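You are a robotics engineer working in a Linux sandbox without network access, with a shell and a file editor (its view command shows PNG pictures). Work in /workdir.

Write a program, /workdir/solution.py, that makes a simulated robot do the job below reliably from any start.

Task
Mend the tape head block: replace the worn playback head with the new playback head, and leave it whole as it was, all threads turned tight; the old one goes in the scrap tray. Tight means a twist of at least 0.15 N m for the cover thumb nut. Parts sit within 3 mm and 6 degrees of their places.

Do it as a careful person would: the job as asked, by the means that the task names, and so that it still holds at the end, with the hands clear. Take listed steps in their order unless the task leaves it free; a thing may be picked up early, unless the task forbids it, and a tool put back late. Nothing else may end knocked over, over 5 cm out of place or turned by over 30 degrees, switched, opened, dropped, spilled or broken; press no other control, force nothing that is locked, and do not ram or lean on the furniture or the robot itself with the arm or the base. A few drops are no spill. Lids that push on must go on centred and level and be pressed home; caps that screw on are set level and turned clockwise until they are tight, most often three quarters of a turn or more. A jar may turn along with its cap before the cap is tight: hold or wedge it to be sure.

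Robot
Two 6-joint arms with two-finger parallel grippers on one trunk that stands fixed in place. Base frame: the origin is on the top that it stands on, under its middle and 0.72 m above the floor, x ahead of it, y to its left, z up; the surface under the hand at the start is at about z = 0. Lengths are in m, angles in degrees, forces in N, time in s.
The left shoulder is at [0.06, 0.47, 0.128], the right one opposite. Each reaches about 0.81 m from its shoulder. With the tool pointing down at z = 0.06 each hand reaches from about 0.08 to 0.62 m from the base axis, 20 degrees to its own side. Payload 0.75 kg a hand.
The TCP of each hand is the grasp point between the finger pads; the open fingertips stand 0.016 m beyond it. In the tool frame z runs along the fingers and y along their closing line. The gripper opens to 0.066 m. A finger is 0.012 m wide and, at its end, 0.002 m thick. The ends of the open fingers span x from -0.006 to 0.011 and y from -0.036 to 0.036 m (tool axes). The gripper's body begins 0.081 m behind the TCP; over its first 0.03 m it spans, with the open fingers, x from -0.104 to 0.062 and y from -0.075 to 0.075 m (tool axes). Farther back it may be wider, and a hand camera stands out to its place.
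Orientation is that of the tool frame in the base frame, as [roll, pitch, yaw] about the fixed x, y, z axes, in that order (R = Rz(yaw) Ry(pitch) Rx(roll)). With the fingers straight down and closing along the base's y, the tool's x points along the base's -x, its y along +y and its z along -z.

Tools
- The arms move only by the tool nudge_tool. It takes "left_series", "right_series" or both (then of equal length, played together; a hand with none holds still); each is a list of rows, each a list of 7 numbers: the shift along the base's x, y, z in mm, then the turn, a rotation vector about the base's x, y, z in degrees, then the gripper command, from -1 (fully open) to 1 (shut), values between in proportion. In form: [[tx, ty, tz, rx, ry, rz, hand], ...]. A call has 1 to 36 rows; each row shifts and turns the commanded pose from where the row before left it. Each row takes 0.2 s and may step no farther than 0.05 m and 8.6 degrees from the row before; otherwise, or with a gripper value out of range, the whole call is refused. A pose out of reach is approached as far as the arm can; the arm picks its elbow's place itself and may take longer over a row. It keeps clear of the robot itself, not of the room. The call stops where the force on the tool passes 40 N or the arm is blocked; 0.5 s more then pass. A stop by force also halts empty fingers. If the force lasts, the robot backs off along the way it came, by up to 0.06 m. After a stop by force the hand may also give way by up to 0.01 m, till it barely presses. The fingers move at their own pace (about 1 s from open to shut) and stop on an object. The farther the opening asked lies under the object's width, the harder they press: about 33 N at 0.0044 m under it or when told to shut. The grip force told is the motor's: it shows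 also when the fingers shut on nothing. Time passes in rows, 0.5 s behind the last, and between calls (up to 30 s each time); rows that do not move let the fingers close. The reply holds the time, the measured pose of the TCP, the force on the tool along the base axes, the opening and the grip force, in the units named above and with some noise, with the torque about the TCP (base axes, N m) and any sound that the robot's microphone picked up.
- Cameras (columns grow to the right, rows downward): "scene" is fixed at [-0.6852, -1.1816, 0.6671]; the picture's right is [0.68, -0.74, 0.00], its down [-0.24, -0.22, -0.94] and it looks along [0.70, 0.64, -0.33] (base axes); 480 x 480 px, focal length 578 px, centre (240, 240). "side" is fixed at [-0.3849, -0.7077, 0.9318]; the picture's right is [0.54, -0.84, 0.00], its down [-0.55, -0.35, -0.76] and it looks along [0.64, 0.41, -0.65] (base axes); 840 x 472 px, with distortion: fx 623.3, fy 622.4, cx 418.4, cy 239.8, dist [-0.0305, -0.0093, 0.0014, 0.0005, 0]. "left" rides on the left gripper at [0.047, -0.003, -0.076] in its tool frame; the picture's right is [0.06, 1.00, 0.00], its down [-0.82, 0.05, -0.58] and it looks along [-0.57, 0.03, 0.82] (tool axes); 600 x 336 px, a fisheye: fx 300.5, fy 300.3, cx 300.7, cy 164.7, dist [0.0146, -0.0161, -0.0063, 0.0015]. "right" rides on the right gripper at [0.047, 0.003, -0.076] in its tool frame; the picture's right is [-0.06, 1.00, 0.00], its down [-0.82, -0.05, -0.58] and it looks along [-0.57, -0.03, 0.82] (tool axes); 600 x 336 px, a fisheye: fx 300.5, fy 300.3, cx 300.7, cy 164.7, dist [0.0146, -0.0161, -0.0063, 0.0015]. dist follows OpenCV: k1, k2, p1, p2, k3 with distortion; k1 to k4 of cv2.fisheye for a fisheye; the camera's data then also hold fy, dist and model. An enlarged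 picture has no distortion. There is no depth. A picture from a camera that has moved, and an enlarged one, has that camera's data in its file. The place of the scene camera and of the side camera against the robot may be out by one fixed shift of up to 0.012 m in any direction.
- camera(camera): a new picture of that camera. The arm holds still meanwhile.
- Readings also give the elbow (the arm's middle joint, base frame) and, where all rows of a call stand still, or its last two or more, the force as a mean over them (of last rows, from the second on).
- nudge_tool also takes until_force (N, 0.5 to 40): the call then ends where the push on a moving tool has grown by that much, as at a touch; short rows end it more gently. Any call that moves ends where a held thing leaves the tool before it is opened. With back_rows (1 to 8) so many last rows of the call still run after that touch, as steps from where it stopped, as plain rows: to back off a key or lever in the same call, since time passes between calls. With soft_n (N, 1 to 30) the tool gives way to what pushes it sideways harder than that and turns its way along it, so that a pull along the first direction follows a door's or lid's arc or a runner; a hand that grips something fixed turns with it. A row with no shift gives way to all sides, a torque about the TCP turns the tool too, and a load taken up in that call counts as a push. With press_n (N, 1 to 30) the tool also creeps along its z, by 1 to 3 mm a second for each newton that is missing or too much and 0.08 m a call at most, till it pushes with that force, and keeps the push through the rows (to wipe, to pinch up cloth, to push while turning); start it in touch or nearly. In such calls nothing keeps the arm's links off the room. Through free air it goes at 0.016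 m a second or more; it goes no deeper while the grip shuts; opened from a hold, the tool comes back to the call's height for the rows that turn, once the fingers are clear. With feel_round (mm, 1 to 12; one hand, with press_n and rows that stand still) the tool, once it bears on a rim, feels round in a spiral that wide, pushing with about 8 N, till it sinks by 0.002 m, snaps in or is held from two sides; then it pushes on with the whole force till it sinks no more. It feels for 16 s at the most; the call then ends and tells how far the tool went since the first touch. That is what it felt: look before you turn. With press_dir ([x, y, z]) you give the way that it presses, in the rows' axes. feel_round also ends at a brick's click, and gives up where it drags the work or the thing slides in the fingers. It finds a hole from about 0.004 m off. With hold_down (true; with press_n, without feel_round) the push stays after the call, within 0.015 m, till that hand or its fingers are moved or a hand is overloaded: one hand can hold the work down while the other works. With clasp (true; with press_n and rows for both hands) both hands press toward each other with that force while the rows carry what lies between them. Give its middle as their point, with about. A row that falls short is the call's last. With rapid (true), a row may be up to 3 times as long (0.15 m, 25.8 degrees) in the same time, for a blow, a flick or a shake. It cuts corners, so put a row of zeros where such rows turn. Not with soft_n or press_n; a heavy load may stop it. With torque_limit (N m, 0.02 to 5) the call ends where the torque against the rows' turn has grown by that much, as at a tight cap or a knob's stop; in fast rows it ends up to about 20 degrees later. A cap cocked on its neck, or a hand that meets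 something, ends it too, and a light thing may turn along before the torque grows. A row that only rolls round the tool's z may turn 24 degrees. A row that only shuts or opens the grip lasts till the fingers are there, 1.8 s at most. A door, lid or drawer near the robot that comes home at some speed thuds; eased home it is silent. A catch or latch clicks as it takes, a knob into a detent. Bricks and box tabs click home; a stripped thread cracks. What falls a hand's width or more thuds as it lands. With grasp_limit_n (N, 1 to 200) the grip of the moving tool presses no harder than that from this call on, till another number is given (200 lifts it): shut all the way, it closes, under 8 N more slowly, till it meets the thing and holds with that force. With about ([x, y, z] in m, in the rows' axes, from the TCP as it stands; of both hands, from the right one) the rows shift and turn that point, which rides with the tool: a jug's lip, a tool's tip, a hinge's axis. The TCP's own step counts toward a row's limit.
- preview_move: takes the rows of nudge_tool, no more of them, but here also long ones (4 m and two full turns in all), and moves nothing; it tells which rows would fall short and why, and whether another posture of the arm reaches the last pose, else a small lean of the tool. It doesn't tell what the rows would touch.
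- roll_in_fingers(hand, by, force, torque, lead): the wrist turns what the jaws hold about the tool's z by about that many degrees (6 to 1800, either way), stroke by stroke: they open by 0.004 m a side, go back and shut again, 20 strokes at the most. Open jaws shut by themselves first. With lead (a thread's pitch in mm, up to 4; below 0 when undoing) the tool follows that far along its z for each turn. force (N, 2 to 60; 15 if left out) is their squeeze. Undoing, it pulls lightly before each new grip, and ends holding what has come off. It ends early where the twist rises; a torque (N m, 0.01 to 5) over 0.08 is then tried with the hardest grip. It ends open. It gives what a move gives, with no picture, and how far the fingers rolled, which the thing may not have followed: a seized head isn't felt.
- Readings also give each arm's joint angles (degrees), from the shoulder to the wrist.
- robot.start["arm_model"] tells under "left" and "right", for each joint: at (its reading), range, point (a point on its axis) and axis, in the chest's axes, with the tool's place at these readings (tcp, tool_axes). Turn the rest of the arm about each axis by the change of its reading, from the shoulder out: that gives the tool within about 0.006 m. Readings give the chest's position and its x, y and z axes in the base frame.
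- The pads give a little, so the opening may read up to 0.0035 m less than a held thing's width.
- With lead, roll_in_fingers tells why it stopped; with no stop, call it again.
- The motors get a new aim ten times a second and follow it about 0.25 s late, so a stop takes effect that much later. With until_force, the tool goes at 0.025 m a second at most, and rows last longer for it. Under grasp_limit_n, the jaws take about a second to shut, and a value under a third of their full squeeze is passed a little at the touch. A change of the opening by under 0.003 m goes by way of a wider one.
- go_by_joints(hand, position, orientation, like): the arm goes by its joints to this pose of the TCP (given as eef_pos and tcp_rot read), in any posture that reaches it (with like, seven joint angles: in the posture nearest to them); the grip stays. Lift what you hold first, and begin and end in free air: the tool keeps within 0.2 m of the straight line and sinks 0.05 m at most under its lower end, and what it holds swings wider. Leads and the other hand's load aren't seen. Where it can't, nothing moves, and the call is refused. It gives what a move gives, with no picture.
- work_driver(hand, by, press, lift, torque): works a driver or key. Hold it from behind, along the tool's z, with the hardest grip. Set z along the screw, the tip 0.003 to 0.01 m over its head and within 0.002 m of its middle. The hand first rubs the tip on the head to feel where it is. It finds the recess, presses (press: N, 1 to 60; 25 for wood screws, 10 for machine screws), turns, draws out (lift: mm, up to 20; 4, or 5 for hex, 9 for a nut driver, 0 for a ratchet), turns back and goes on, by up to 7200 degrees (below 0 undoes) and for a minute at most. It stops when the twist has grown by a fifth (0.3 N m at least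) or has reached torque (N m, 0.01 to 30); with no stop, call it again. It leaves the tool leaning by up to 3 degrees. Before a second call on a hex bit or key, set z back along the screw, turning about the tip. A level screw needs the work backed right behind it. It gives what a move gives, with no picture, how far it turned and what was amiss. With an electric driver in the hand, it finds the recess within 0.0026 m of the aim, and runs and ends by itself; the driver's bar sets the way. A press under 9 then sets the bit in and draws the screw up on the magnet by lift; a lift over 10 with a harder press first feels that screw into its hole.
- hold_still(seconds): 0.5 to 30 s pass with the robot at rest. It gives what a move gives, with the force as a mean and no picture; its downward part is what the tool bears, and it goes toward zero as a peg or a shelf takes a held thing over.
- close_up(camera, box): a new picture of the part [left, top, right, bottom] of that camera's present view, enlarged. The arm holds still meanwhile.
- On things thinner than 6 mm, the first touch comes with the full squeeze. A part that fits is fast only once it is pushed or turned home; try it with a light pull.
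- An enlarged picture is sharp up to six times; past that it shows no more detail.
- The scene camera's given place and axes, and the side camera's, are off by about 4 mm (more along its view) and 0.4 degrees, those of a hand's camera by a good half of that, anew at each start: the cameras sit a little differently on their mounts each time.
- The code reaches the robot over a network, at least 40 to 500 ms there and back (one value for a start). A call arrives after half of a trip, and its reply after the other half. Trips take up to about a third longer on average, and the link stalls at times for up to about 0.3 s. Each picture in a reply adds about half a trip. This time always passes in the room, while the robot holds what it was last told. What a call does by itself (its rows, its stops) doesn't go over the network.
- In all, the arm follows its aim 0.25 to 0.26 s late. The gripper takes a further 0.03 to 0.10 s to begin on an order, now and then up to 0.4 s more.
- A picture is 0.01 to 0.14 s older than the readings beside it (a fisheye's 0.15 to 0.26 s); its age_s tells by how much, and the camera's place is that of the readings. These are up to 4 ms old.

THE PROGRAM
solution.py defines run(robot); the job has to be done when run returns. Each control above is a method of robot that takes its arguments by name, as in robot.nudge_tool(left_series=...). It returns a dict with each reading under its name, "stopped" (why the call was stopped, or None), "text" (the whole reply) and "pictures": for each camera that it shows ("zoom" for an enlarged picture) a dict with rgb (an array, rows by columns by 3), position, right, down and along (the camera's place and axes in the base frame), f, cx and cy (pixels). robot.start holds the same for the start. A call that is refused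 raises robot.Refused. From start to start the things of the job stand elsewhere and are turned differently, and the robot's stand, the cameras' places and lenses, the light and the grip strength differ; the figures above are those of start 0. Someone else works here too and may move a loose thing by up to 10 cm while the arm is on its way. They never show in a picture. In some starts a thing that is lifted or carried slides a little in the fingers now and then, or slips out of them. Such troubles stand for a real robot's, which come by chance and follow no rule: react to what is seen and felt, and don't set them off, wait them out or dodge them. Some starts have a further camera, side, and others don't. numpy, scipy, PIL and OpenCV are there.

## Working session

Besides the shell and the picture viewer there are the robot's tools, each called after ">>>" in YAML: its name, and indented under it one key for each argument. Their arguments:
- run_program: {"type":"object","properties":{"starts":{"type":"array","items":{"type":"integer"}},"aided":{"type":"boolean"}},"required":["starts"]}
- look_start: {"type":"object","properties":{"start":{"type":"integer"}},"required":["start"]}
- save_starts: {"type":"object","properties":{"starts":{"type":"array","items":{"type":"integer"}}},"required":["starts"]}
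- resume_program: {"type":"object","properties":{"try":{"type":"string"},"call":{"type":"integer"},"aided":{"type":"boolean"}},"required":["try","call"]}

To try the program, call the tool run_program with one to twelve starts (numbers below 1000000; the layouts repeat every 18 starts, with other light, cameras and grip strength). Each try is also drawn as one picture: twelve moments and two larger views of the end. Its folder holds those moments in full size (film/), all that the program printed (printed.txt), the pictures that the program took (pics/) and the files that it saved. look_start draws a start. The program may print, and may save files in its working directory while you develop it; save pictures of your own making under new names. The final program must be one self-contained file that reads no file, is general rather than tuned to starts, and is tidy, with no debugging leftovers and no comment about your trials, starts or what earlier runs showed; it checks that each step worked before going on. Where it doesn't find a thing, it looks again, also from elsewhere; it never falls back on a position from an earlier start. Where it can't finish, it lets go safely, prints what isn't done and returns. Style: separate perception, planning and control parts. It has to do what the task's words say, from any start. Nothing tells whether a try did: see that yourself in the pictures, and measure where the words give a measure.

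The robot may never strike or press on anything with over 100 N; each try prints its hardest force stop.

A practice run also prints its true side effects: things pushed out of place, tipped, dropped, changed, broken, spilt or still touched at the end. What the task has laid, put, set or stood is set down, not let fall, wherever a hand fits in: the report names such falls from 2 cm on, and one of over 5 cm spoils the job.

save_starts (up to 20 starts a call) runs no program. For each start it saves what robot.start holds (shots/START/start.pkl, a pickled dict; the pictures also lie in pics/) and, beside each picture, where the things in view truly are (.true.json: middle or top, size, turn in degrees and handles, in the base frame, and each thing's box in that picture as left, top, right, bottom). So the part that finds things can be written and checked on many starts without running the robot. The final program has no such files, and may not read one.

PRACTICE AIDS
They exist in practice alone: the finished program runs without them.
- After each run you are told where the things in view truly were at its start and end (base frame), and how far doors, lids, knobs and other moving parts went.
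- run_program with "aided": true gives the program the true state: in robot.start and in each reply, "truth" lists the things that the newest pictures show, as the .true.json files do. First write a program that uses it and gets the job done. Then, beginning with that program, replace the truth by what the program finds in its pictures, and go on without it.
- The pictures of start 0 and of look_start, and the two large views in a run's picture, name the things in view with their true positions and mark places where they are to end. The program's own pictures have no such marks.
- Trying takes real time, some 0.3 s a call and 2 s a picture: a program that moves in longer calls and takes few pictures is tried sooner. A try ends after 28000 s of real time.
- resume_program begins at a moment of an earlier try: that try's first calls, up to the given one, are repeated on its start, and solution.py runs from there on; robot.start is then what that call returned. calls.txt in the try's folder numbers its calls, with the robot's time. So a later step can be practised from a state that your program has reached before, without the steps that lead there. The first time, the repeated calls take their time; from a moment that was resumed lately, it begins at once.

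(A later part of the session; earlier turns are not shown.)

```bash
cd /workdir; cat dev/new/11_arm.py dev/new/12_hands.py
```

```text
# ======================================================================================================================
# Control: the arms
# ======================================================================================================================

FINGERTIPS = flat(0, 0, 12 * MM)


def tolerances(across, along):
    """How far a step may miss, in the tool's frame, given the misses allowed across and along the fingers."""
    return np.concatenate([[across, across, along], np.radians([0.7, 0.7, 0.4]) * max(1, across / (0.5 * MM))])


class Link:
    """The robot's controls, with its newest readings and the sounds that it has heard."""

    def __init__(self, robot):
        self.robot, self.readings, self.sounds = robot, robot.start, ''

    def call(self, control, **arguments):
        try:
            reply = getattr(self.robot, control)(**arguments)
        except self.robot.Refused as refusal:
            raise Trouble(f'{control} was refused: {refusal}')
        if 'left_eef_pos' in reply:
            self.readings = reply
        self.sounds += str(reply.get('heard', ''))
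        return reply


class Arm:
    """Moves one arm to true poses, making up for the sag and the friction of its joints."""
    FRICTION = np.array([0.18, 0.45, 0.48, 0.1, 0.22, 0.15])  # degrees by which a turning joint trails its command
    BINDING = np.array([0.0, 1.5, 0.0, 0.0, 0.0, 0.0])  # degrees more for each metre of the hand's lever
    DROOP = np.array([0.0, -2.7, -1.4, 0.0, 0.0, 0.0])  # degrees of sag for each metre of that lever
    STIFFNESS = np.array([45.0, 230.0, 330.0, 10.0, 70.0, 10.0])  # N m for each radian
    SMALLEST_STEP = np.array([0.07, 0.13, 0.13, 0.05, 0.05, 0.12])
    OPEN = 66 * MM
    OUT_OF_REACH = 'a pose was out of reach'

    def __init__(self, link, limb):
        self.link, self.limb, self.chain, self.side = link, limb, limb.chain, limb.side
        self.aim = self.goal = tool_reading(link.readings, self.side)
        self.opening = self.OPEN
        self.trims = np.zeros((2, 6))  # what each joint has been found to need more, going back and forth

    @property
    def angles(self):
        return self.chain.inverse(tool_reading(self.link.readings, self.side))

    @property
    def pose(self):
        return self.limb.tool(self.angles)

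    @property
    def gap(self):
        return self.link.readings[self.side + '_finger_gap']

    @property
    def twisting(self):
        """The torque with which the last joint rolls the tool."""
        return -tool_reading(self.link.readings, self.side)[:3, 2] @ self.link.readings[self.side + '_wrist_torque']

    def height_over(self, pose):
        return self.pose[2, 3] - pose[2, 3]

    def look(self, wide=False):
        if wide:
            picture = self.link.call('camera', camera=self.side)['pictures'][self.side]
        else:
            picture = self.link.call('close_up', camera=self.side, box=[100, 0, 500, 336])['pictures']['zoom']
        return Look(picture, self.limb, self.angles, self.gap)

    def command_for(self, angles, way=0):
        """The command that holds the joints at these angles, or drives them there the given way (-1, 0, 1)."""
        levers = self.limb.levers(angles)
        lead = self.FRICTION + self.BINDING * np.abs(levers) + (self.trims[1] - self.trims[0]) / 2
        return np.clip(angles + self.DROOP * levers + self.trims.mean(0) + way * lead, *self.chain.limits.T)

    def nudge(self, rows, **options):
        """Plays (shift, turn, opening) rows; gives the reason if they were cut short."""
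        rows = [np.hstack([shift / MM, turn, np.clip(1 - 2 * opening / self.OPEN, -1, 1)]).tolist()
                for shift, turn, opening in rows]
        reply = self.link.call('nudge_tool', **{self.side + '_series': rows}, **options)
        reason = reply['stopped'] or 'out of reach' in reply['text'] and self.OUT_OF_REACH
        if reason:
            self.reset_aim()
        return reason

    def reset_aim(self):
        """Commands the pose at which the arm stands, since the command is not known at the start or after a stop."""
        aim, self.aim = self.chain.forward(self.command_for(self.angles)), tool_reading(self.link.readings, self.side)
        with suppress(Trouble):
            self.link.call('go_by_joints', hand=self.side, position=aim[:3, 3].tolist(),
                           orientation=Rotation.from_matrix(aim[:3, :3]).as_euler('xyz', degrees=True).tolist(),
                           like=self.link.readings[self.side + '_joint angles'])
            self.aim = aim

    def send(self, commands, openings=None, **options):
        """Plays joint commands, each in as few rows as it takes; gives the reason if they were cut short."""
        rows, aim = [], self.aim
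        for command, opening in zip(commands, openings or [self.opening] * len(commands)):
            move = untwist(inv(aim) @ self.chain.forward(command))
            only_rolls = np.linalg.norm(move[:3]) < 0.02 * MM and np.linalg.norm(move[3:5]) < 1e-4
            move[:5] *= not only_rolls
            shift, turn = aim[:3, :3] @ move[:3], np.degrees(aim[:3, :3] @ move[3:])
            count = 1 + int(max(np.linalg.norm(shift) / 0.049, np.linalg.norm(turn) / (23.9 if only_rolls else 8.5)))
            rows += [(shift / count, turn / count, opening)] * count
            aim = frame(aim[:3, 3] + shift, rot(turn) @ aim[:3, :3])
        for first in range(0, len(rows), 36):
            reason = self.nudge(rows[first:first + 36], **options)
            if reason:
                return reason
        self.aim = aim
        return None

    def follow(self, track):
        """Goes through true joint angles, one set a row; gives the reason if it was cut short."""
        commands, previous, way = [], self.angles, np.zeros(6)
        for angles in map(self.limb.readings_for, track):
            way = np.where(np.abs(angles - previous) > 0.02, np.sign(angles - previous), way)
            commands.append(self.command_for(angles, way))
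            previous = angles
        return self.send(commands + [commands[-1], self.command_for(previous)])

    def line_to(self, pose, pace):
        """True joint angles along the straight way to a pose, as far as the joints allow."""
        start = self.pose
        distance, angle = apart(start, pose)
        shares = np.linspace(0, 1, int(max(distance / pace, angle / 6)) + 2)
        track = self.chain.inverse(np.array([start @ twist(untwist(inv(start) @ pose) * share) for share in shares]))
        allowed = (self.chain.leeway(track[1:]).min(1) > 0) & (np.abs(np.diff(track, axis=0)).max(1) < 30)
        return track[1:][:np.cumprod(allowed).sum()] if allowed[0] else track[:1]

    def swing(self, track):
        """Goes along a planned track in free air."""
        self.goal, self.trims = self.chain.forward(track[-1]), self.trims / 2
        self._check(self.follow(track), 0.02)

    def slide(self, pose, pace=6 * MM):
        """Goes straight to a pose nearby."""
        self.goal = pose
        self._check(self.follow(self.line_to(pose, pace)), 0.012)

    def retreat(self, pose):
        """Goes straight toward a pose nearby, as far as it can."""
        self.follow(self.line_to(within_reach(self.chain, pose), 8 * MM))

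    def _check(self, reason, tolerance):
        distance, angle = apart(self.pose, self.goal)
        if reason not in (None, self.OUT_OF_REACH) or distance > tolerance or angle > 8:
            raise Trouble(reason or f'the {self.side} arm fell short by {distance:.3f} m and {angle:.0f} degrees')

    def _edge(self, pose, tip, scale, push=0.0):
        """One small step of a tip on the tool, in which the wrist makes up for what the big joints would miss.

        Gives the joint angles aimed at, the way that each joint was driven, and the reason if it was cut short.
        """
        angles = self.angles
        miss = untwist(inv(self.pose @ tip) @ pose @ tip) / scale
        slopes = np.radians(adjoint(inv(tip)) @ self.chain.jacobian(angles)) / scale[:, None]
        active = np.ones(6, bool)
        for joints in (slice(0, 3), slice(0, 6), slice(0, 0)):
            step = np.linalg.lstsq(slopes * active, miss, rcond=None)[0]
            active[joints] &= np.abs(step[joints]) > self.SMALLEST_STEP[joints]
        way, goal = np.sign(step) * active, angles + step
        driven = self.command_for(goal, way) + np.degrees(push * self.limb.levers(angles) / self.STIFFNESS)
        return goal, way, self.send([driven] * 3 + [self.command_for(goal)] * 2)

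    def settle(self, pose, across, along, tip=FINGERTIPS, tries=8):
        """Edges the joints on till the tool rests at a pose, learning how far each of them trails its command."""
        stretch = 1 / np.sin(np.radians(min(self.angles[2], 90))) ** 2
        self.goal, scale = pose, tolerances(across, along * stretch)
        for _ in range(tries):
            miss = untwist(inv(self.pose @ tip) @ pose @ tip) / scale
            if max(np.linalg.norm(miss[:2]), np.abs(miss[2:]).max()) < 1:
                return
            goal, way, reason = self._edge(pose, tip, scale)
            self._check(reason, 0.012)
            short = 0.45 * np.clip(goal - self.angles, -0.5, 0.5)
            self.trims = np.clip(self.trims + short * [way < 0, way > 0], -0.6, 0.6)

    def descend(self, pose, tip, push=0.0):
        """Steps straight down to a pose, or till something bears the tool, pressing that much harder than lightly."""
        give = np.sum(self.limb.levers(self.angles) ** 2 / self.STIFFNESS)
        step, stalls, way = np.clip(6 * give, 2.5 * MM, 6 * MM), 0, 0
        while stalls < 2 and self.height_over(pose) > -2 * MM:
            height = self.height_over(pose)
            _, way, reason = self._edge(raised(pose, height - step), tip, tolerances(0.4 * MM, 1.5 * MM), push)
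            if reason or push and height - self.height_over(pose) < step:
                break
            stalls = stalls + 1 + (height < 2 * MM) if height - self.height_over(pose) < step / 3 else 0
        self.send([self.command_for(self.angles, way / 2)])

    def feel_round(self):
        """Lets the tool feel round for a way down from the rim that it bears on."""
        still = [(np.zeros(3), np.zeros(3), self.opening)] * 3
        if not self.nudge(still, press_n=8, feel_round=3, press_dir=[0, 0, -1]):
            self.reset_aim()

    def set_fingers(self, opening, **options):
        """Opens or shuts the fingers and waits for them."""
        self.opening = opening
        self.nudge([(np.zeros(3), np.zeros(3), opening)], **options)

    def roll(self, turn):
        """Turns the last joint alone, the others staying as they were commanded."""
        reason = self.send([self.chain.inverse(self.aim) + [0, 0, 0, 0, 0, turn]])
        if reason:
            raise Trouble(reason)

    def strokes(self, turn, count, squeeze):
        """Turns what lies between the fingers by strokes of the last joint, coming back open each time."""
        rolls = np.linspace(0, turn, int(abs(turn) / 23.5) + 2)
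        commands = list(self.chain.inverse(self.aim) + np.outer(rolls, np.eye(6)[5]))
        openings = ([0.0] * len(rolls) + [self.opening] * len(rolls)) * count + [self.opening] * 3
        commands = (commands + commands[::-1]) * count + commands[:1] * 3
        self.goal = self.pose
        self._check(self.send(commands, openings, grasp_limit_n=squeeze), 0.012)
class Hands:
    """Both arms: one works, with or without a part in its fingers, while the other waits out of the way."""

    def __init__(self, link, bench, planner):
        self.bench, self.planner = bench, planner
        self.arms = {limb: Arm(link, limb) for limb in planner.limbs}
        self.arm, self.part, self.width = None, None, None

    @staticmethod
    def waiting_pose(arm):
        return hand_pose(arm.chain.shoulder * [1, 0.96, 0] + [0.2, 0, 0.33], 0)

    def withdraw(self):
        """Draws both arms in, and only then swings them aside, so that they cannot meet."""
        for arm in self.arms.values():
            arm.reset_aim()
        for kept in ([0, 5], []):
            for arm in self.arms.values():
                goal = arm.chain.inverse(self.waiting_pose(arm))
                goal[kept] = arm.angles[kept]
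                arm.swing(paced(arm.chain, joint_line(arm.chain, [arm.angles, goal])))

    def use(self, limb):
        if self.arm is not self.arms[limb]:
            self.park()
            self.arm = self.arms[limb]
        return self.arm

    def park(self):
        if self.arm:
            self.go(self.waiting_pose(self.arm))
            self.arm = None

    def go(self, pose):
        """Takes the working hand to a pose through free air."""
        points = hand_points(max(self.arm.gap, self.arm.opening))
        if self.part:
            points = np.vstack([points, apply(self.in_hand, outline_points(self.part.shape))])
        self.arm.swing(self.planner.route(self.arm.limb, self.arm.pose, pose, points))

    def postures(self):
        """For each arm its joint angles and the cost of turning to it."""
        return {limb: (arm.angles, 0 if self.arm in (arm, None) else 4) for limb, arm in self.arms.items()}

    @property
    def in_hand(self):
        """The held part's pose in the tool's frame."""
        return self.bench.world['held']

    @property
    def held_pose(self):
        return self.arm.pose @ self.in_hand

    @property
    def tip(self):
        """The foot of the held part, as a point on the tool."""
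        return frame(self.in_hand[:3, 3])

    def hold(self):
        return (self.arm.limb, Grip(inv(self.in_hand), self.width)) if self.part else None

    def close_on(self, part, grip):
        """Shuts the fingers, which centre the part and set it square between them."""
        shift = untwist(inv(self.arm.pose) @ self.bench.pose(part) @ grip.pose) * [1, 0, 1, 0, 1, 0]
        self.arm.set_fingers(0, grasp_limit_n=30)
        if abs(self.arm.gap - grip.width) > 3.5 * MM:
            gap = self.arm.gap
            self.arm.set_fingers(grip.width + 10 * MM)
            raise Trouble(f'the fingers closed to {gap:.4f} m instead of on the {part.name}')
        pose = twist(shift) @ inv(grip.pose)
        self.bench.world.declare('held', pose, spread((0.8, 0.3, 0.8), (0.5, 1.5, 1.0), inv(pose)))
        self.part, self.width = part, grip.width
        self.bench.mark(part, 'held')

    def still_holding(self):
        """Tells whether a part is in the fingers, and gives it up as lost if it has left them."""
        if self.part and self.arm.gap < max(self.width - 5 * MM, self.width / 2):
            self.bench.lose(self.part, self.held_pose)
            self.part = None
        return self.part is not None

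    def check_hold(self):
        part = self.part
        if not self.still_holding():
            raise Trouble(f'the {part.name} has slipped out of the fingers')

    def lower(self, tool, push=0.0):
        """Lowers the held part toward a pose of the tool till it bears on something; gives its height over that."""
        self.arm.descend(tool, self.tip, push)
        self.check_hold()
        return self.arm.height_over(tool)

    def let_go(self, clearance):
        """Opens the fingers by that much and draws them back."""
        self.arm.set_fingers(self.width + clearance)
        self.part = None
        self.back_off()

    def back_off(self):
        self.arm.retreat(drawn_back(self.arm.pose, 0.035))
```

```bash
cd /workdir; cat dev/new/13_eyes.py
```

```text
# ======================================================================================================================
# Control: looking
# ======================================================================================================================

class Eyes:
    """Moves the cameras to find things, and keeps the bench up to date with what they show."""
    LOOKOUTS = ((0.22, 0.2, 0), (0.2, 0.27, -55), (0.24, 0.3, 40))  # x, y and heading of the left hand

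    def __init__(self, bench, terrain, planner, hands):
        self.bench, self.terrain, self.planner, self.hands = bench, terrain, planner, hands
        self.world = bench.world
        self.outlook = []

    def survey(self, lookout):
        """Takes wide pictures of the whole table with both cameras."""
        x, y, heading = lookout
        self.outlook = []
        for limb in self.planner.limbs:
            arm, side = self.hands.use(limb), np.sign(limb.chain.shoulder[1])
            arm.opening = arm.OPEN
            for lean in (-26, -2, 22):
                self.hands.go(hand_pose((x, side * y, 0.3), side * heading, lean))
                self.outlook.append(arm.look(wide=True))
            if limb.table_colour is None:
                limb.table_colour = commonest_colour(self.outlook[-3:])

    def look_at(self, spot, distance, taken=(), limb=None):
        """Takes a picture of a spot from another side than the looks taken so far."""
        postures = {key: value for key, value in self.hands.postures().items() if limb in (None, key)}
        limb, pose = self.planner.viewpoint(spot, distance, taken, postures)
        arm = self.hands.use(limb)
        arm.opening = arm.OPEN
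        self.hands.go(pose)
        return arm.look()

    def calibrate(self, limb):
        """Measures where a camera sits from the fingers in its pictures, and its arm's errors from the block."""
        block, taken = self.bench.block, []
        for _ in range(2):
            look = self.look_at(apply(self.bench.pose(block), 0.04 * UP), 0.2, taken, limb)
            guess, covariance = self.world.expect(limb.sight_of_fingers)
            look.blocked[:] = False
            fit = search(look, finger_shape(look.gap), guess, 2 * covariance + spread(0.3, 0.02))
            if fit.support > 0.5:
                self.world.learn(limb.sight_of_fingers, Fit(fit.pose, fit.covariance + spread(0.2, 0.05)))
            look.block_fingers(inv(self.world[limb.mount]), look.gap)
            self.confirm(block, look)
            taken.append(look)

    def _follow(self, look, name, shape, model, slacks, sure, gain, screens=()):
        """Updates a pose by a fit near where it is expected, giving it more slack till the fit is sure.

        A fit with more slack counts only if it gains that much support. Tells whether the picture shows the shape.
        """
        guess, covariance = self.world.expect(model)
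        best, needed = Fit(guess, covariance), None
        for slack in slacks:
            fit = search(look, shape, guess, 2 * (covariance + slack) + spread(0.5, 0.2), screens)
            if needed is None or fit.support * min(1, fit.length / (best.length + 1)) > best.support + gain:
                best, needed = fit, slack
            if best.support > sure:
                break
        if best.support > 0.7 * sure:
            self.world.loosen(name, needed)
            self.world.learn(model, best)
            return True
        return False

    def _screens(self, look, thing):
        """The shapes that may hide a thing, with their poses in the camera's frame."""
        screens = [(other.shape, inv(look.camera) @ self.bench.pose(other))
                   for other in self.bench.standing() if other is not thing]
        if self.hands.part:
            screens.append((self.hands.part.shape, inv(self.world[look.limb.mount]) @ self.hands.in_hand))
        return screens

    def track(self, thing, look):
        """Updates a thing's pose from a picture; tells whether the picture shows it about where it was."""
        look.limb.moved_to(look.angles)
        turn = 100 * MM / thing.size.max()
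        level = frame(axes=self.world[thing.name][:3, :3].T)
        slacks = [spread((shift, shift, 0), (0, 0, shift * turn / 1.5), level) for shift in (0.3, 5)]
        model = look.limb.sight_of(thing.name, look.angles)
        sure = 0.66 if thing is self.bench.block else 0.52
        return self._follow(look, thing.name, thing.shape, model, slacks, sure, 0.05, self._screens(look, thing))

    def confirm(self, thing, look):
        if not self.track(thing, look):
            self.bench.lose(thing, self.world[thing.name])
            raise Trouble(f'the {thing.name} is not where it was')

    def review(self, part):
        """Looks whether a loose part is still in its place, and else leaves it to be searched for when it is needed."""
        pose = self.bench.pose(part)
        with suppress(OutOfSight):
            if self.track(part, self.look_at(apply(pose, part.middle), 0.16)):
                return
        self.terrain.occupy(pose[:3, 3])
        self.bench.lose(part, pose)

    def see_held(self, look):
        """Updates the held part's pose, which may have slid in the fingers."""
        self.hands.check_hold()
        pads = inv(self.hands.in_hand) @ PADS
        slacks = [spread((sideways, 0.05, down), (0.1, tilt, 0.1), pads)
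                  for sideways, down, tilt in ((0.15, 0.15, 0.4), (0.7, 4, 1), (3.5, 3.5, 6))]
        self._follow(look, 'held', self.hands.part.shape, look.limb.sight_of_held('held'), slacks, 0.58, 0.24)

    def shows_bare(self, look, part, pose):
        """Whether the picture shows nothing but table where the held part is to lie."""
        corners = apply(pose, part.shape.corners)
        steps = [np.arange(low - 8 * MM, high + 8 * MM, 3 * MM) for low, high in zip(corners.min(0), corners.max(0))]
        points = plane_grid(*steps[:2], 0.0)
        edges, shown = look.at(look.outlines(), points)
        near = part.shape.hides(apply(inv(pose), pose[:3, 3] + UP), apply(inv(pose), points.reshape(-1, 3)), 8 * MM)
        into_part = inv(self.hands.held_pose)
        hidden = part.shape.hides(apply(into_part, look.camera[:3, 3]), apply(into_part, points.reshape(-1, 3)), 4 * MM)
        return np.sum((shown & (edges > 0.5)).ravel() & near & ~hidden) < 12

    def seating(self, part, expected, doubt):
        """A part's pose against its seat, as pictures from two sides show it; None if it is not there.

        The doubt is that in the height, in millimetres, of the pose at which it is expected.
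        """
        bench, taken, supports = self.bench, [], []
        others = bench.block_without(part)
        self.world.declare('seating', part.seat @ expected, spread((1, 1, doubt), (1.5, 1.5, 3)))
        for _ in range(2):
            spot = apply(bench.pose(bench.block) @ self.world['seating'], UP * part.size[2] / 2)
            look = self.look_at(spot, 0.15, taken)
            self.confirm(bench.block, look)
            block = inv(look.camera) @ bench.pose(bench.block)

            def model(values):
                return block @ values['seating'], {'seating': np.eye(6)}
            guess, covariance = self.world.expect(model)
            fit = search(look, part.shape, guess, covariance + spread(0.4, 0.3), [(others, block)])
            self.world.learn(model, Fit(fit.pose, fit.covariance + spread(0.2, 0.2)))
            supports.append(fit.support)
            taken.append(look)
        return inv(part.seat) @ self.world['seating'] if np.mean(supports) > 0.4 else None

    def find(self, thing):
        """Looks for a lost thing: where it was last, round about there, and then all over the table."""
        examine, tried = self._examine_cover if thing is self.bench.cover else self._examine, []
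        for spot in self._leads(thing, tried):
            with suppress(OutOfSight):
                if all(np.linalg.norm(spot - other) > 0.015 for other in tried) and examine(thing, spot):
                    return
            tried.append(spot)
        raise Trouble(f'the {thing.name} was not found')

    def _floors(self, thing, spot, radius):
        """The heights of the broad level surfaces near a spot that the thing may lie on."""
        bench, floors = self.bench, [0.0]
        if thing in bench.parts and np.linalg.norm((spot - bench.pose(bench.block)[:3, 3])[:2]) < radius + 0.12:
            floors += [0.016] + [0.062] * (bench.cover.state == 'seated')
        return floors

    def _sweep(self, look, thing, centre, radius, avoided=()):
        heights = self.terrain.known([thing])

        def allowed(points):
            gaps = [np.linalg.norm(points - spot, axis=2) > 0.015 for spot in avoided]
            return np.all([np.abs(heights[self.terrain.cells(points)] - centre[2]) < 0.012, *gaps], 0)
        return Sweep(look, thing, centre, radius, allowed).best_places(thing.lies())

    def _leads(self, thing, tried):
        """Spots, on the surface under it, where the thing may be."""
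        if thing.last_seen is not None:
            last = apply(thing.last_seen, thing.middle) * [1, 1, 0]
            if thing.lowest(thing.last_seen) < 0.008 or thing is self.bench.cover:
                yield last
            yield from self._leads_round(thing, last, tried, 3)
        for index, lookout in enumerate(self.LOOKOUTS):
            if index or thing.last_seen is not None:
                self.survey(lookout)
            for rank, spot in enumerate(self.terrain.leads(thing, self.outlook)[:3] * [1, 1, 0]):
                yield spot
                if rank == 0:
                    yield from self._leads_round(thing, spot, tried, 2)

    def _leads_round(self, thing, centre, tried, count):
        """The likeliest spot round a centre, in each of so many looks."""
        taken = []
        with suppress(OutOfSight):
            for _ in range(count):
                taken.append(self.look_at(centre, 0.26, taken))
                found = []
                for floor in self._floors(thing, centre, 0.14):
                    scores, poses = self._sweep(taken[-1], thing, centre + floor * UP, 0.14, tried)
                    found.append((scores.max(), apply(poses[scores.argmax()], thing.middle) * [1, 1, 0] + floor * UP))
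                score, spot = max(found, key=lambda pair: pair[0])
                if score > 0.012:
                    yield spot

    def _examine(self, thing, spot):
        """Looks at a spot from three sides, and takes the thing's pose from the pictures if they show it there."""
        size, lies = thing.size.max(), thing.lies()
        looks, scores, poses = [], [], []

        def fitted(look, pose):
            prior = spread((3, 3, 7), (3.5, 3.5, 4), frame(thing.middle, pose[:3, :3].T))
            return search(look, thing.shape, inv(look.camera) @ pose, prior, self._screens(look, thing))

        for _ in range(3):
            looks.append(self.look_at(spot + UP * thing.size[2] / 2, 0.13 + 0.55 * size, looks))
            swept = self._sweep(looks[-1], thing, spot, 0.025 + 0.45 * size)
            scores.append(swept[0])
            poses.append(swept[1])
            best = poses[-1][scores[-1].argmax()]
            if len(looks) == 1 and fitted(looks[0], best).support < 0.3:
                return False
            spot = np.append(apply(best, thing.middle)[:2], spot[2])
        total, rivals = np.sum(scores, 0), []
        for index in np.argsort(-total):
            distinct = all(apart(lies[index], lies[other])[1] > 40 for other in rivals)
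            if distinct and len(rivals) < 8 and (not rivals or total[index] > 0.6 * total.max()):
                rivals.append(index)
        fits = {index: [fitted(look, pose[index]) for look, pose in zip(looks, poses)] for index in rivals}
        index = max(rivals, key=lambda index: sum(fit.evidence for fit in fits[index]) + 150 * total[index])
        if thing.colour and thing is not self.bench.block and max(
                look.colour_share(thing, fit.pose) for look, fit in zip(looks, fits[index])) < 0.25:
            return False
        return self._adopt(thing, looks, fits[index], [pose[index] for pose in poses], spot[2])

    def _examine_cover(self, cover, spot):
        """The same for the cover, which is long enough to lie aslant on other things."""
        looks, spot = [], np.append(spot[:2], 0.025)
        for _ in range(3):
            looks.append(self.look_at(spot, 0.24, looks))
            agreement, pose = fit_colour(looks, cover.colour, cover_probes(), spot)
            if agreement < 0.1:
                return False
            spot = pose[:3, 3]
        sides = [pose, pose @ frame(4.4 * MM * UP, rot((180, 0, 0)))]
        fits = [[search(look, cover.shape, inv(look.camera) @ side, spread(3, (5, 2, 2)), self._screens(look, cover))
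                 for look in looks] for side in sides]
        up = np.argmax([sum(fit.evidence for fit in row) for row in fits])
        return self._adopt(cover, looks, fits[up], [sides[up]] * len(looks), 0.0)

    def _adopt(self, thing, looks, fits, poses, floor):
        """Takes in a thing that was found; the looks together tell whether it lies on the floor or on something."""
        if np.median([fit.support for fit in fits]) < (0.4 if thing.colour else 0.48):
            return False
        first = int(np.argmax([fit.support for fit in fits]))
        pose, small = poses[first], thing in self.bench.parts
        level = frame(axes=pose[:3, :3].T)
        tilt = 4 if pose[2, 2] < 0.9 or thing is self.bench.cover else 0.5 if small else 0.05
        self.world.declare(thing.name, pose, spread((20, 20, 7 if small else 0.3), (tilt, tilt, 8), level))
        looks[first].limb.moved_to(looks[first].angles)
        self.world.learn(looks[first].limb.sight_of(thing.name, looks[first].angles), fits[first])
        if not any([self.track(thing, look) for look in looks if look is not looks[first]]):
            return False
        sunk = floor - thing.lowest(self.world[thing.name])
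        if small and sunk > -4 * MM:
            on_floor = Fit(raised(self.world[thing.name], sunk), spread((100, 100, 0.3), 30, level))
            self.world.learn(lambda values: (values[thing.name], {thing.name: np.eye(6)}), on_floor)
        middle = apply(self.world[thing.name], thing.middle)
        if thing.size.max() < 0.05 and self.terrain.known([thing])[self.terrain.cells(middle)] > middle[2]:
            return False
        self.bench.mark(thing, 'loose')
        self.terrain.explain(thing)
        return True
```

```bash
cd /workdir; cat dev/new/14_job.py; cat dev/harness.py
```

```text
# ======================================================================================================================
# Control: the job
# ======================================================================================================================

class Job:
    """The steps of the repair. Each checks its result, and is begun anew from what is then known if it fails."""
    TRIES = 8
    STROKE = 164.0
    TIGHT = 0.2  # N m beyond the wrist's friction, with a margin over what the nuts need
    TIGHT_ENOUGH = 0.26  # N m at which to stop turning

    def __init__(self, robot):
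        self.link, self.bench = Link(robot), Bench()
        limbs = [Limb(side, robot.start, self.bench.world) for side in ('left', 'right')]
        self.terrain = Terrain(self.bench, [limb.chain.shoulder for limb in limbs])
        self.planner = Planner(self.bench, self.terrain, limbs)
        self.hands = Hands(self.link, self.bench, self.planner)
        self.eyes = Eyes(self.bench, self.terrain, self.planner, self.hands)

    def steps(self):
        bench = self.bench
        steps = [('clear the view', self.hands.withdraw), ('find the head block', self.find_block)]
        steps += [(f'find the {thing.name}', self.locate, thing) for thing in (bench.tray, bench.new)]
        steps += [(f'take off the {part.name}', self.take_off, part)
                  for part in (*bench.nuts, bench.cover, bench.shield)]
        steps += [('put the worn head in the scrap tray', self.scrap, bench.worn)]
        steps += [(f'fit the {part.name}', self.put_on, part) for part in (bench.new, bench.shield, bench.cover)]
        return steps + [(f'tighten the {nut.name}', self.screw_on, nut) for nut in bench.nuts]

    def run(self, steps):
        for index, (name, step, *arguments) in enumerate(steps):
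            if not self.attempt(name, step, *arguments):
                print('Not done: ' + '; '.join(name for name, *_ in steps[index:]) + '.')
                break
        else:
            print('The head block is mended.')
        if not self.attempt('free the hands', self.free_hands):
            self.attempt('let go', self.let_go_here)
        self.attempt('clear the hands', self.hands.park)

    def attempt(self, name, step, *arguments):
        for failures in range(self.TRIES):
            try:
                if failures:
                    self.recover()
                step(*arguments)
                return True
            except Trouble as trouble:
                print(f'Could not {name} yet: {trouble}.')
        return False

    def recover(self):
        """Gets the working hand into free air, and makes the planner shy of the pose at which it failed."""
        arm = self.hands.arm
        if arm:
            self.planner.failures.append((arm.side, arm.goal))
            if self.hands.still_holding():
                arm.retreat(raised(arm.pose, self.hands.part.depth + 0.01))
            else:
                arm.set_fingers(max(arm.opening, arm.gap + 6 * MM))
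                self.hands.back_off()

    def find_block(self):
        """Surveys the table, finds the block and calibrates both arms on it."""
        self.eyes.survey(self.eyes.LOOKOUTS[0])
        outlook = self.eyes.outlook
        self.terrain.chart(outlook)
        self.locate(self.bench.block)
        for limb in sorted(self.planner.limbs, key=lambda limb: limb is not self.hands.arm.limb):
            self.eyes.calibrate(limb)
        self.terrain.chart(outlook)

    def locate(self, *things):
        """Finds those of the things that are lost, and looks after what a part may have struck as it fell."""
        for thing in things:
            if thing.state != 'lost':
                continue
            self.free_hands()
            if thing not in self.bench.parts:
                self.eyes.find(thing)
            elif not self.dropped_on_seat(thing):
                self.eyes.find(thing)
                for other in self.bench.in_way_of(thing):
                    self.eyes.review(other)

    def dropped_on_seat(self, part):
        """Tells whether a small part that was lost over its seat has dropped back onto it."""
        if part.last_seen is None or part is self.bench.cover:
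            return False
        place = inv(self.bench.pose(self.bench.block) @ part.seat) @ part.last_seen
        if np.linalg.norm(place[:2, 3]) > 0.012:
            return False
        offset = self.eyes.seating(part, flat(0, 0, min(part.depth / 2, 5 * MM)), 5)
        if offset is not None:
            self.bench.mark(part, 'seated', offset)
        return offset is not None

    def free_hands(self):
        if self.hands.arm and self.hands.still_holding():
            self.carry(self.hands.part, self.planner.aside, self.set_down)

    def let_go_here(self):
        """Lowers the held part onto whatever is under it, as there is no better place for it."""
        if self.hands.still_holding():
            self.hands.lower(raised(self.hands.arm.pose, -self.hands.held_pose[2, 3]))
            self.hands.let_go(14 * MM)

    def carry(self, part, goals, finish, done=lambda part: False):
        """Brings a part to one of the goals for it, setting it down on the way where a new grip is needed."""
        for _ in range(4):
            if part.state != 'held':
                self.locate(part, self.bench.block)
                if done(part):
                    return None
                move = self.planner.next_move(part, self.bench.pose(part), goals(part))
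                self.pick(part, move.limb, move.grip)
            move = self.planner.next_move(part, self.hands.held_pose, goals(part), self.hands.hold())
            if move.final:
                return finish(part, move.pose)
            self.set_down(part, move.pose)
        raise Trouble(f'the {part.name} gets no nearer to its place')

    def reach_for(self, part, limb, tool, opening):
        """Brings the open fingers round a part, to a pose of the tool in its frame, looking twice on the way."""
        bench, arm = self.bench, self.hands.use(limb)
        landmark = bench.block if part.state == 'seated' else part

        def aim(distance):
            return drawn_back(bench.pose(part) @ tool, distance)
        farthest = next((distance for distance in (0.06, 0.05, 0.04)
                         if np.isfinite(self.planner.strain(limb, aim(distance)))), 0.035)
        arm.opening = arm.OPEN
        self.hands.go(aim(farthest))
        self.eyes.confirm(landmark, arm.look())
        arm.opening = opening
        arm.slide(aim(0.022), 12 * MM)
        self.eyes.confirm(landmark, arm.look())
        arm.settle(aim(0.02), across=0.8 * MM, along=2 * MM)
        arm.slide(aim(0))
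        arm.settle(aim(0), across=1.2 * MM, along=1.5 * MM, tries=3)
        return arm

    def pick(self, part, limb, grip):
        seated = part.state == 'seated'
        lift = part.depth - part.rise + 0.012 if seated else 0.022
        arm = self.reach_for(part, limb, grip.pose, grip.width + (8.5 if seated else 14) * MM)
        self.hands.close_on(part, grip)
        arm.slide(raised(arm.pose, lift))
        self.eyes.see_held(arm.look())

    def set_down(self, part, pose, carrier=None):
        """Lays the held part at a pose on the table, or in the carrier, which may have moved since it was seen."""
        bench, hands, arm = self.bench, self.hands, self.hands.arm
        place = inv(bench.pose(carrier)) @ pose if carrier else pose

        def tool(height):
            return raised(bench.pose(carrier) @ place if carrier else place, height) @ inv(hands.in_hand)
        hands.go(within_reach(arm.chain, tool(0.035)))
        look = arm.look()
        self.eyes.see_held(look)
        if carrier:
            self.eyes.confirm(carrier, look)
        elif not self.eyes.shows_bare(look, part, pose):
            self.terrain.occupy(pose[:3, 3])
            raise Trouble(f'something lies where the {part.name} was to go')
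        arm.slide(tool(0.008), 9 * MM)
        if hands.lower(tool(0)) > 6 * MM:
            self.terrain.occupy(pose[:3, 3])
            raise Trouble(f'the {part.name} met something above the table')
        pose = flat(*(hands.held_pose - pose)[:2, 3]) @ pose
        bench.world.declare(part.name, pose, spread((1.5, 1.5, 0.3), (0.3, 0.3, 2), frame(axes=pose[:3, :3].T)))
        if hands.hold()[1].from_above:
            bench.mark(part, 'loose')
        else:
            bench.lose(part, pose)
        hands.let_go(14 * MM)

    def ready(self, part):
        """Finds a part and the block; a cover that has fallen onto its handle is rocked till it can be pinched."""
        for _ in range(5):
            self.locate(part, self.bench.block)
            if part is not self.bench.cover or part.state != 'loose':
                return
            pose = self.bench.pose(part)
            if pose[2, 2] > 0 or self.planner.pinching(part, pose[None])[0] < 3 * self.planner.HANDLING:
                return
            self.rock(part)

    def rock(self, cover):
        """Presses down one long edge of the cover, or carries it to where that can be done."""
        press = self.planner.rocking(cover)
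        if press is None:
            return self.carry(cover, self.planner.for_rocking, self.set_down)
        arm = self.reach_for(cover, press[0], press[1].pose, 0)
        self.bench.lose(cover, self.bench.pose(cover))
        arm.descend(raised(arm.pose, -0.015), FINGERTIPS)
        arm.retreat(raised(arm.pose, 0.05))

    def take_off(self, part):
        self.ready(part)
        if part in self.bench.nuts and part.state == 'seated':
            self.unscrew(part)
        self.carry(part, self.planner.aside, self.set_down, self.planner.lies_well)

    def scrap(self, part):
        tray = self.bench.tray
        self.locate(self.bench.block, tray, part)
        if not self.lies_in(part, tray):
            self.carry(part, self.planner.in_tray, lambda part, pose: self.set_down(part, pose, tray))
            self.bench.lose(part, self.bench.world[part.name])
            self.locate(part)
            if not self.lies_in(part, tray):
                raise Trouble(f'the {part.name} lies beside the tray')

    def lies_in(self, part, tray):
        if part.state != 'loose':
            return False
        corners = apply(inv(self.bench.pose(tray)) @ self.bench.pose(part), part.shape.corners)
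        return np.all(np.abs(corners[:, :2]) < tray.size[:2] / 2)

    def put_on(self, part, rest=0.0):
        """Puts a part on its seat, where it comes to rest that far above it."""
        def sits():
            distance, angle = apart(flat(0, 0, np.clip(part.rise, 0, rest)), part.offset)
            return part.state == 'seated' and distance < 2.8 * MM and (angle < 6 or part in self.bench.nuts)
        self.ready(part)
        if part.state == 'seated':
            self.check_seating(part)
        if not sits():
            self.carry(part, self.planner.on_seat, lambda part, pose: self.insert(part, pose, rest))
            self.check_seating(part)
            if not sits():
                raise Trouble(f'the {part.name} does not sit right')

    def check_seating(self, part):
        offset = self.eyes.seating(part, part.offset, 3)
        if offset is None:
            self.bench.lose(part, self.bench.pose(part))
            raise Trouble(f'the {part.name} is not on its seat')
        self.bench.mark(part, 'seated', offset)

    def insert(self, part, pose, rest):
        """Lines the held part up over its seat, by pictures that show both, and presses it home."""
        bench, hands, arm = self.bench, self.hands, self.hands.arm
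        place = raised(inv(bench.pose(bench.block)) @ pose, rest)
        entry = part.depth - rest

        def tool(height):
            return raised(bench.pose(bench.block) @ place, height) @ inv(hands.in_hand)
        for move, height in ((hands.go, 0.015), (arm.slide, 0.003)):
            move(tool(entry + height))
            look = arm.look()
            self.eyes.see_held(look)
            self.eyes.confirm(bench.block, look)
        arm.settle(tool(entry + 0.003), across=0.35 * MM, along=1.5 * MM, tip=hands.tip)
        height = self.press_home(tool(0), snaps=part is bench.new)
        if height > 3.5 * MM:
            raise Trouble(f'the {part.name} sticks {height:.3f} m above its seat')
        bench.mark(part, 'seated', flat(0, 0, rest))
        hands.let_go(8.5 * MM)

    def press_home(self, tool, snaps):
        """Lowers the held part till it is home, pressing harder and feeling round if need be; gives its height."""
        arm, self.link.sounds = self.hands.arm, ''
        for feel, push in ((False, 0), (False, 7), (True, 0), (False, 14)):
            if feel:
                arm.feel_round()
                tool = raised(arm.pose, -arm.height_over(tool))
            height = self.hands.lower(tool, push)
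            if (push and 'snap' in self.link.sounds) if snaps else height < 2.5 * MM:
                break
        return height

    def turn(self, nut, way, rounds, squeeze):
        """Turns a nut, clockwise if the way is 1, in rounds of four strokes, following it along its thread."""
        limb, tool = self.planner.turning(nut, way * self.STROKE)
        arm = self.reach_for(nut, limb, tool, 0.03)
        for _ in range(rounds):
            arm.strokes(way * self.STROKE, 4, squeeze)
            self.bench.mark(nut, 'seated', flat(0, 0, np.clip(nut.rise - way * 1.6 * MM, 0, THREAD)))
            self.eyes.confirm(self.bench.block, arm.look())
            arm.settle(self.bench.pose(nut) @ tool, across=0.7 * MM, along=1.5 * MM, tries=5)
        return arm

    def unscrew(self, nut):
        if nut.rise < THREAD - 2 * MM:
            self.turn(nut, -1, 2 + int((THREAD - nut.rise) / (1.6 * MM)), 200)
            self.hands.back_off()
            self.check_seating(nut)
            if nut.rise < THREAD - 2 * MM:
                raise Trouble(f'the {nut.name} has not come up its thread')

    def screw_on(self, nut):
        self.put_on(nut, THREAD)
        arm = self.turn(nut, 1, min(1 + int(nut.rise / (1.6 * MM)), 4), 10)
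        torque = 0.0
        for _ in range(4):
            if torque < self.TIGHT:
                torque = self.tighten(arm)
        self.hands.back_off()
        self.check_seating(nut)
        if torque < self.TIGHT or nut.rise > 2.5 * MM:
            raise Trouble(f'the {nut.name} took {torque:.2f} N m and stands {nut.rise:.4f} m above the cover')
        print(f'The {nut.name} is tight: {torque:.2f} N m.')

    def tighten(self, arm):
        """One slow stroke with the hardest grip; gives the highest torque that the nut took."""
        frictions = []
        for _ in range(3):
            arm.roll(3)
            frictions.append(arm.twisting)
        arm.set_fingers(0, grasp_limit_n=200)
        turned, torques = 9, [0.0]
        while turned < self.STROKE - 5 and torques[-1] < self.TIGHT_ENOUGH:
            arm.roll(5)
            turned += 5
            torques.append(arm.twisting - np.mean(frictions))
        arm.set_fingers(0.03)
        arm.roll(-turned)
        return max(torques)


def run(robot):
    job = Job(robot)
    job.run(job.steps())
import pickle, time, sys, types, traceback, builtins
RESUME=None
STEPS=None
DROPS={}
PATCH=''
np.set_printoptions(precision=1, suppress=True, linewidth=200)
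_G=globals(); _LOG=[]; _EV=open('events.txt','a',buffering=1); _J=[None]; _N0=[0]; _TRUTH={}; _FITS=[]
class _Pk(pickle.Pickler):
    def persistent_id(s,o):
        if isinstance(o,type) and _G.get(o.__name__) is o and o.__module__==_G['__name__']: return o.__name__
        if isinstance(o,_Rec): return '_robot'
class _Un(pickle.Unpickler):
    def persistent_load(s,k): return _G[k]
def _ev(*a):
    t=_J[0].link.readings['time'] if _J[0] else 0
    builtins.print(f'#{_N0[0]+len(_LOG)} t{t:.0f}',*a,file=_EV)
def print(*a):
    _ev('**',*a); builtins.print(f'#{_N0[0]+len(_LOG)}',*[str(x)[:200] for x in a])
class _Rec:
    def __init__(s,r): s.r=r; s.start=r.start; s.Refused=r.Refused
    def __getattr__(s,name):
        def f(**k):
            r=getattr(s.r,name)(**k)
            _LOG.append((name,k,{a:(b if a!='pictures' else {c:{e:f for e,f in d.items() if e!='rgb'} for c,d in b.items()}) for a,b in r.items()}))
            heard=[x for x in r['text'].splitlines() if x.startswith('heard')]
            heard+=[x for x in r['text'].splitlines() if 'out of reach' in x]
            if heard or r.get('stopped'): _ev('  !',heard,r.get('stopped'))
            return r
        return f
def _p(T): return f"{T[:3,3]*1000} yaw{np.degrees(np.arctan2(T[1,0],T[0,0])):.0f} up{T[2,2]:.2f}"
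def _wrap(cls,name,after=None,before=None):
    f=getattr(cls,name)
    def g(s,*a,**k):
        if before: before(s,*a,**k)
        t=time.process_time(); r=f(s,*a,**k)
        if after: after(s,r,time.process_time()-t,*a,**k)
        return r
    setattr(cls,name,g)
_search=search; _last=[]
def search(view,shape,guess,prior,screens=()):
    f=_search(view,shape,guess,prior,screens); _last.append((f,untwist(inv(guess)@f.pose)))
    _FITS.append((_N0[0]+len(_LOG),getattr(view,'n',0),len(shape.edges),guess,f.pose,f.support,Trace(view,shape,guess,screens).pixels.astype(np.float32),Trace(view,shape,f.pose,screens).pixels.astype(np.float32),prior)); return f
def _fits():
    o=' '.join(f"{f.support:.2f}/{f.length:.0f}"+(f"{e[:3]*1000}{np.degrees(e[3:])}" if len(_last)<3 else '') for f,e in _last); _last.clear(); return o
def _num(s,r,t,*a,**k): r.n=_N0[0]+len(_LOG)
_wrap(Arm,'look',_num)
_wrap(Eyes,'_follow',lambda s,r,t,look,name,*a,**k:_ev('  see',name,look.limb.side[0],r,_fits(),_p(s.world[name])),lambda s,*a,**k:_last and _ev('  fits',_fits()))
_wrap(Eyes,'_examine',lambda s,r,t,th,spot:_ev(' examine',th.name,spot*1000,r,_fits(),r and _p(s.world[th.name]),f'cpu{t:.0f}'))
_wrap(Eyes,'seating',lambda s,r,t,p,*a:_ev(' seating',p.name,_fits(),r is not None and untwist(r)*[1000,1000,1000,57.3,57.3,57.3]))
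_wrap(Eyes,'calibrate',lambda s,r,t,l:_ev(' calibrated',l.side,np.degrees(s.world[l.joints]),s.world[l.mount][:3,3]*1000))
_wrap(Look,'colour_share',lambda s,r,t,*a:_ev('  colour',round(float(r),2)))
_wrap(Planner,'next_move',lambda s,r,t,p,*a:_ev(' plan',p.name,r.limb.side,'final' if r.final else 'halt',_p(r.pose),'grip z',r.grip.pose[:3,2],'q',r.limb.chain.inverse(r.pose@r.grip.pose).round(),f'cpu{t:.1f}'))
def _set(s,r,t,pose,*a,**k):
    e=untwist(inv(s.pose)@pose); _ev('  settle',len(_LOG)-s._n,e[:3]*1000,np.degrees(e[3:]))
_wrap(Arm,'settle',_set,lambda s,*a,**k:setattr(s,'_n',len(_LOG)))
def _de(s,r,t,pose,tip,push=0):
    P=[inv(pose@tip)@s.limb.tool(s.chain.inverse(tool_reading(x[2],s.side)))@tip for x in _LOG[s._n-2:] if 'time' in x[2]][-(len(_LOG)-s._n+1):-1]
    _ev('  descend',push,' '.join('%.1f,%.1f,%.1f'%tuple(p[:3,3]*[1000,1000,-1000]) for p in P),'F',[round(x[2][s.side+'_contact_force'][2]) for x in _LOG[s._n:]])
_wrap(Arm,'descend',_de,lambda s,*a,**k:setattr(s,'_n',len(_LOG)))
_wrap(Eyes,'shows_bare',lambda s,r,t,*a:r or _ev('  not bare'))
_wrap(Arm,'feel_round',lambda s,r,t:_ev('  feel',[x for x in _LOG[-2][2]['text'].splitlines() if 'touch' in x]))
_wrap(Arm,'swing',lambda s,r,t,tr:_ev('  swing',s.side[0],len(tr),'top %.0f'%max(s.chain.forward(q)[2,3]*1000 for q in tr),'miss',(s.pose-s.chain.forward(tr[-1]))[:3,3]*1000))
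_wrap(Hands,'close_on',lambda s,r,t,p,g:_ev(' closed',p.name,s.arm.gap,s.arm.link.readings[s.arm.side+'_grasp_force']))
def _tq(s,r,t,arm): _ev(' tighten',np.round([-tool_reading(x[2],arm.side)[:3,2]@x[2][arm.side+'_wrist_torque']*100 for x in _LOG[s._n:] if 'left_eef_pos' in x[2]]).astype(int).tolist(),'->%.2f'%r)
_wrap(Job,'tighten',_tq,lambda s,*a:setattr(s,'_n',len(_LOG)))
_wrap(Eyes,'_examine_cover',lambda s,r,t,th,spot:_ev(' examine',th.name,spot*1000,r,_fits(),r and _p(s.world[th.name]),r and Rotation.from_matrix(s.world[th.name][:3,:3]).as_euler('xyz',degrees=True),f'cpu{t:.0f}'))
_wrap(Eyes,'review',lambda s,r,t,p:_ev(' review',p.name,p.state))
_fc=fit_colour
def fit_colour(*a):
    s,p=_fc(*a); _ev('  bycolour %.2f'%s,p[:3,3]*1000,Rotation.from_matrix(p[:3,:3]).as_euler('xyz',degrees=True)); return s,p
_swing=Arm.swing; _rng=[]; _dropped={}
def _dropping(s,track):
    h=_J[0].hands
    if not _rng: _rng.append(np.random.default_rng(int(time.time()*1e6)%2**32))
    if h.part and s is h.arm:
        key=h.part.name.split()[-1]; p,most=DROPS.get(key,(0,0))
        if _dropped.get((key,_STEP[0]),0)<most and _rng[0].random()<p:
            _dropped[key,_STEP[0]]=_dropped.get((key,_STEP[0]),0)+1
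            k=int(_rng[0].integers(0,len(track))); send=s.send; s.goal=s.chain.forward(track[-1])
            s.send=lambda c,**o: send(c,[0.0 if i<k else h.width+0.008 for i in range(len(c))])
            s.follow(track[:k+2]); del s.send
            s.set_fingers(0); raise Trouble(f'TEST DROP {h.part.name} row {k} of {len(track)} at {_p(h.held_pose)}')
    return _swing(s,track)
Arm.swing=_dropping; _STEP=['']
def _dump():
    pickle.dump(_LOG,open('log.pkl','wb')); pickle.dump(_FITS,open('fits.pkl','wb'))
def _ck(s,name,*a):
    n=_N0[0]+len(_LOG); _ev('STEP',name,f'cpu{time.process_time():.0f}'); keep=s.eyes.outlook; _STEP[0]=name
    if name not in ('clear the view','find the head block','free the hands','clear the hands'):
        if not name.startswith('find'): s.eyes.outlook=[]
        _Pk(open(f'ck_{n}.pkl','wb')).dump((n,name,s)); s.eyes.outlook=keep
    _dump()
_wrap(Job,'attempt',None,_ck)
def run(robot):
    _G['_robot']=_Rec(robot)
    try:
        if RESUME:
            _N0[0],name,job=_Un(open(RESUME,'rb')).load(); steps=job.steps(); steps=steps[[s[0] for s in steps].index(name):]
            for a,c in zip(job.bench.parts,Bench().parts): a.shape,a.rests,a.grips=c.shape,c.rests,c.grips
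            job.link.readings=robot.start; b=job.bench; exec(PATCH)
        else:
            job=Job(_robot); steps=job.steps()
        _J[0]=job
        job.run(steps[:STEPS])
    except Exception:
        _ev(traceback.format_exc()); builtins.print(traceback.format_exc()[-900:])
    finally: _dump()
```

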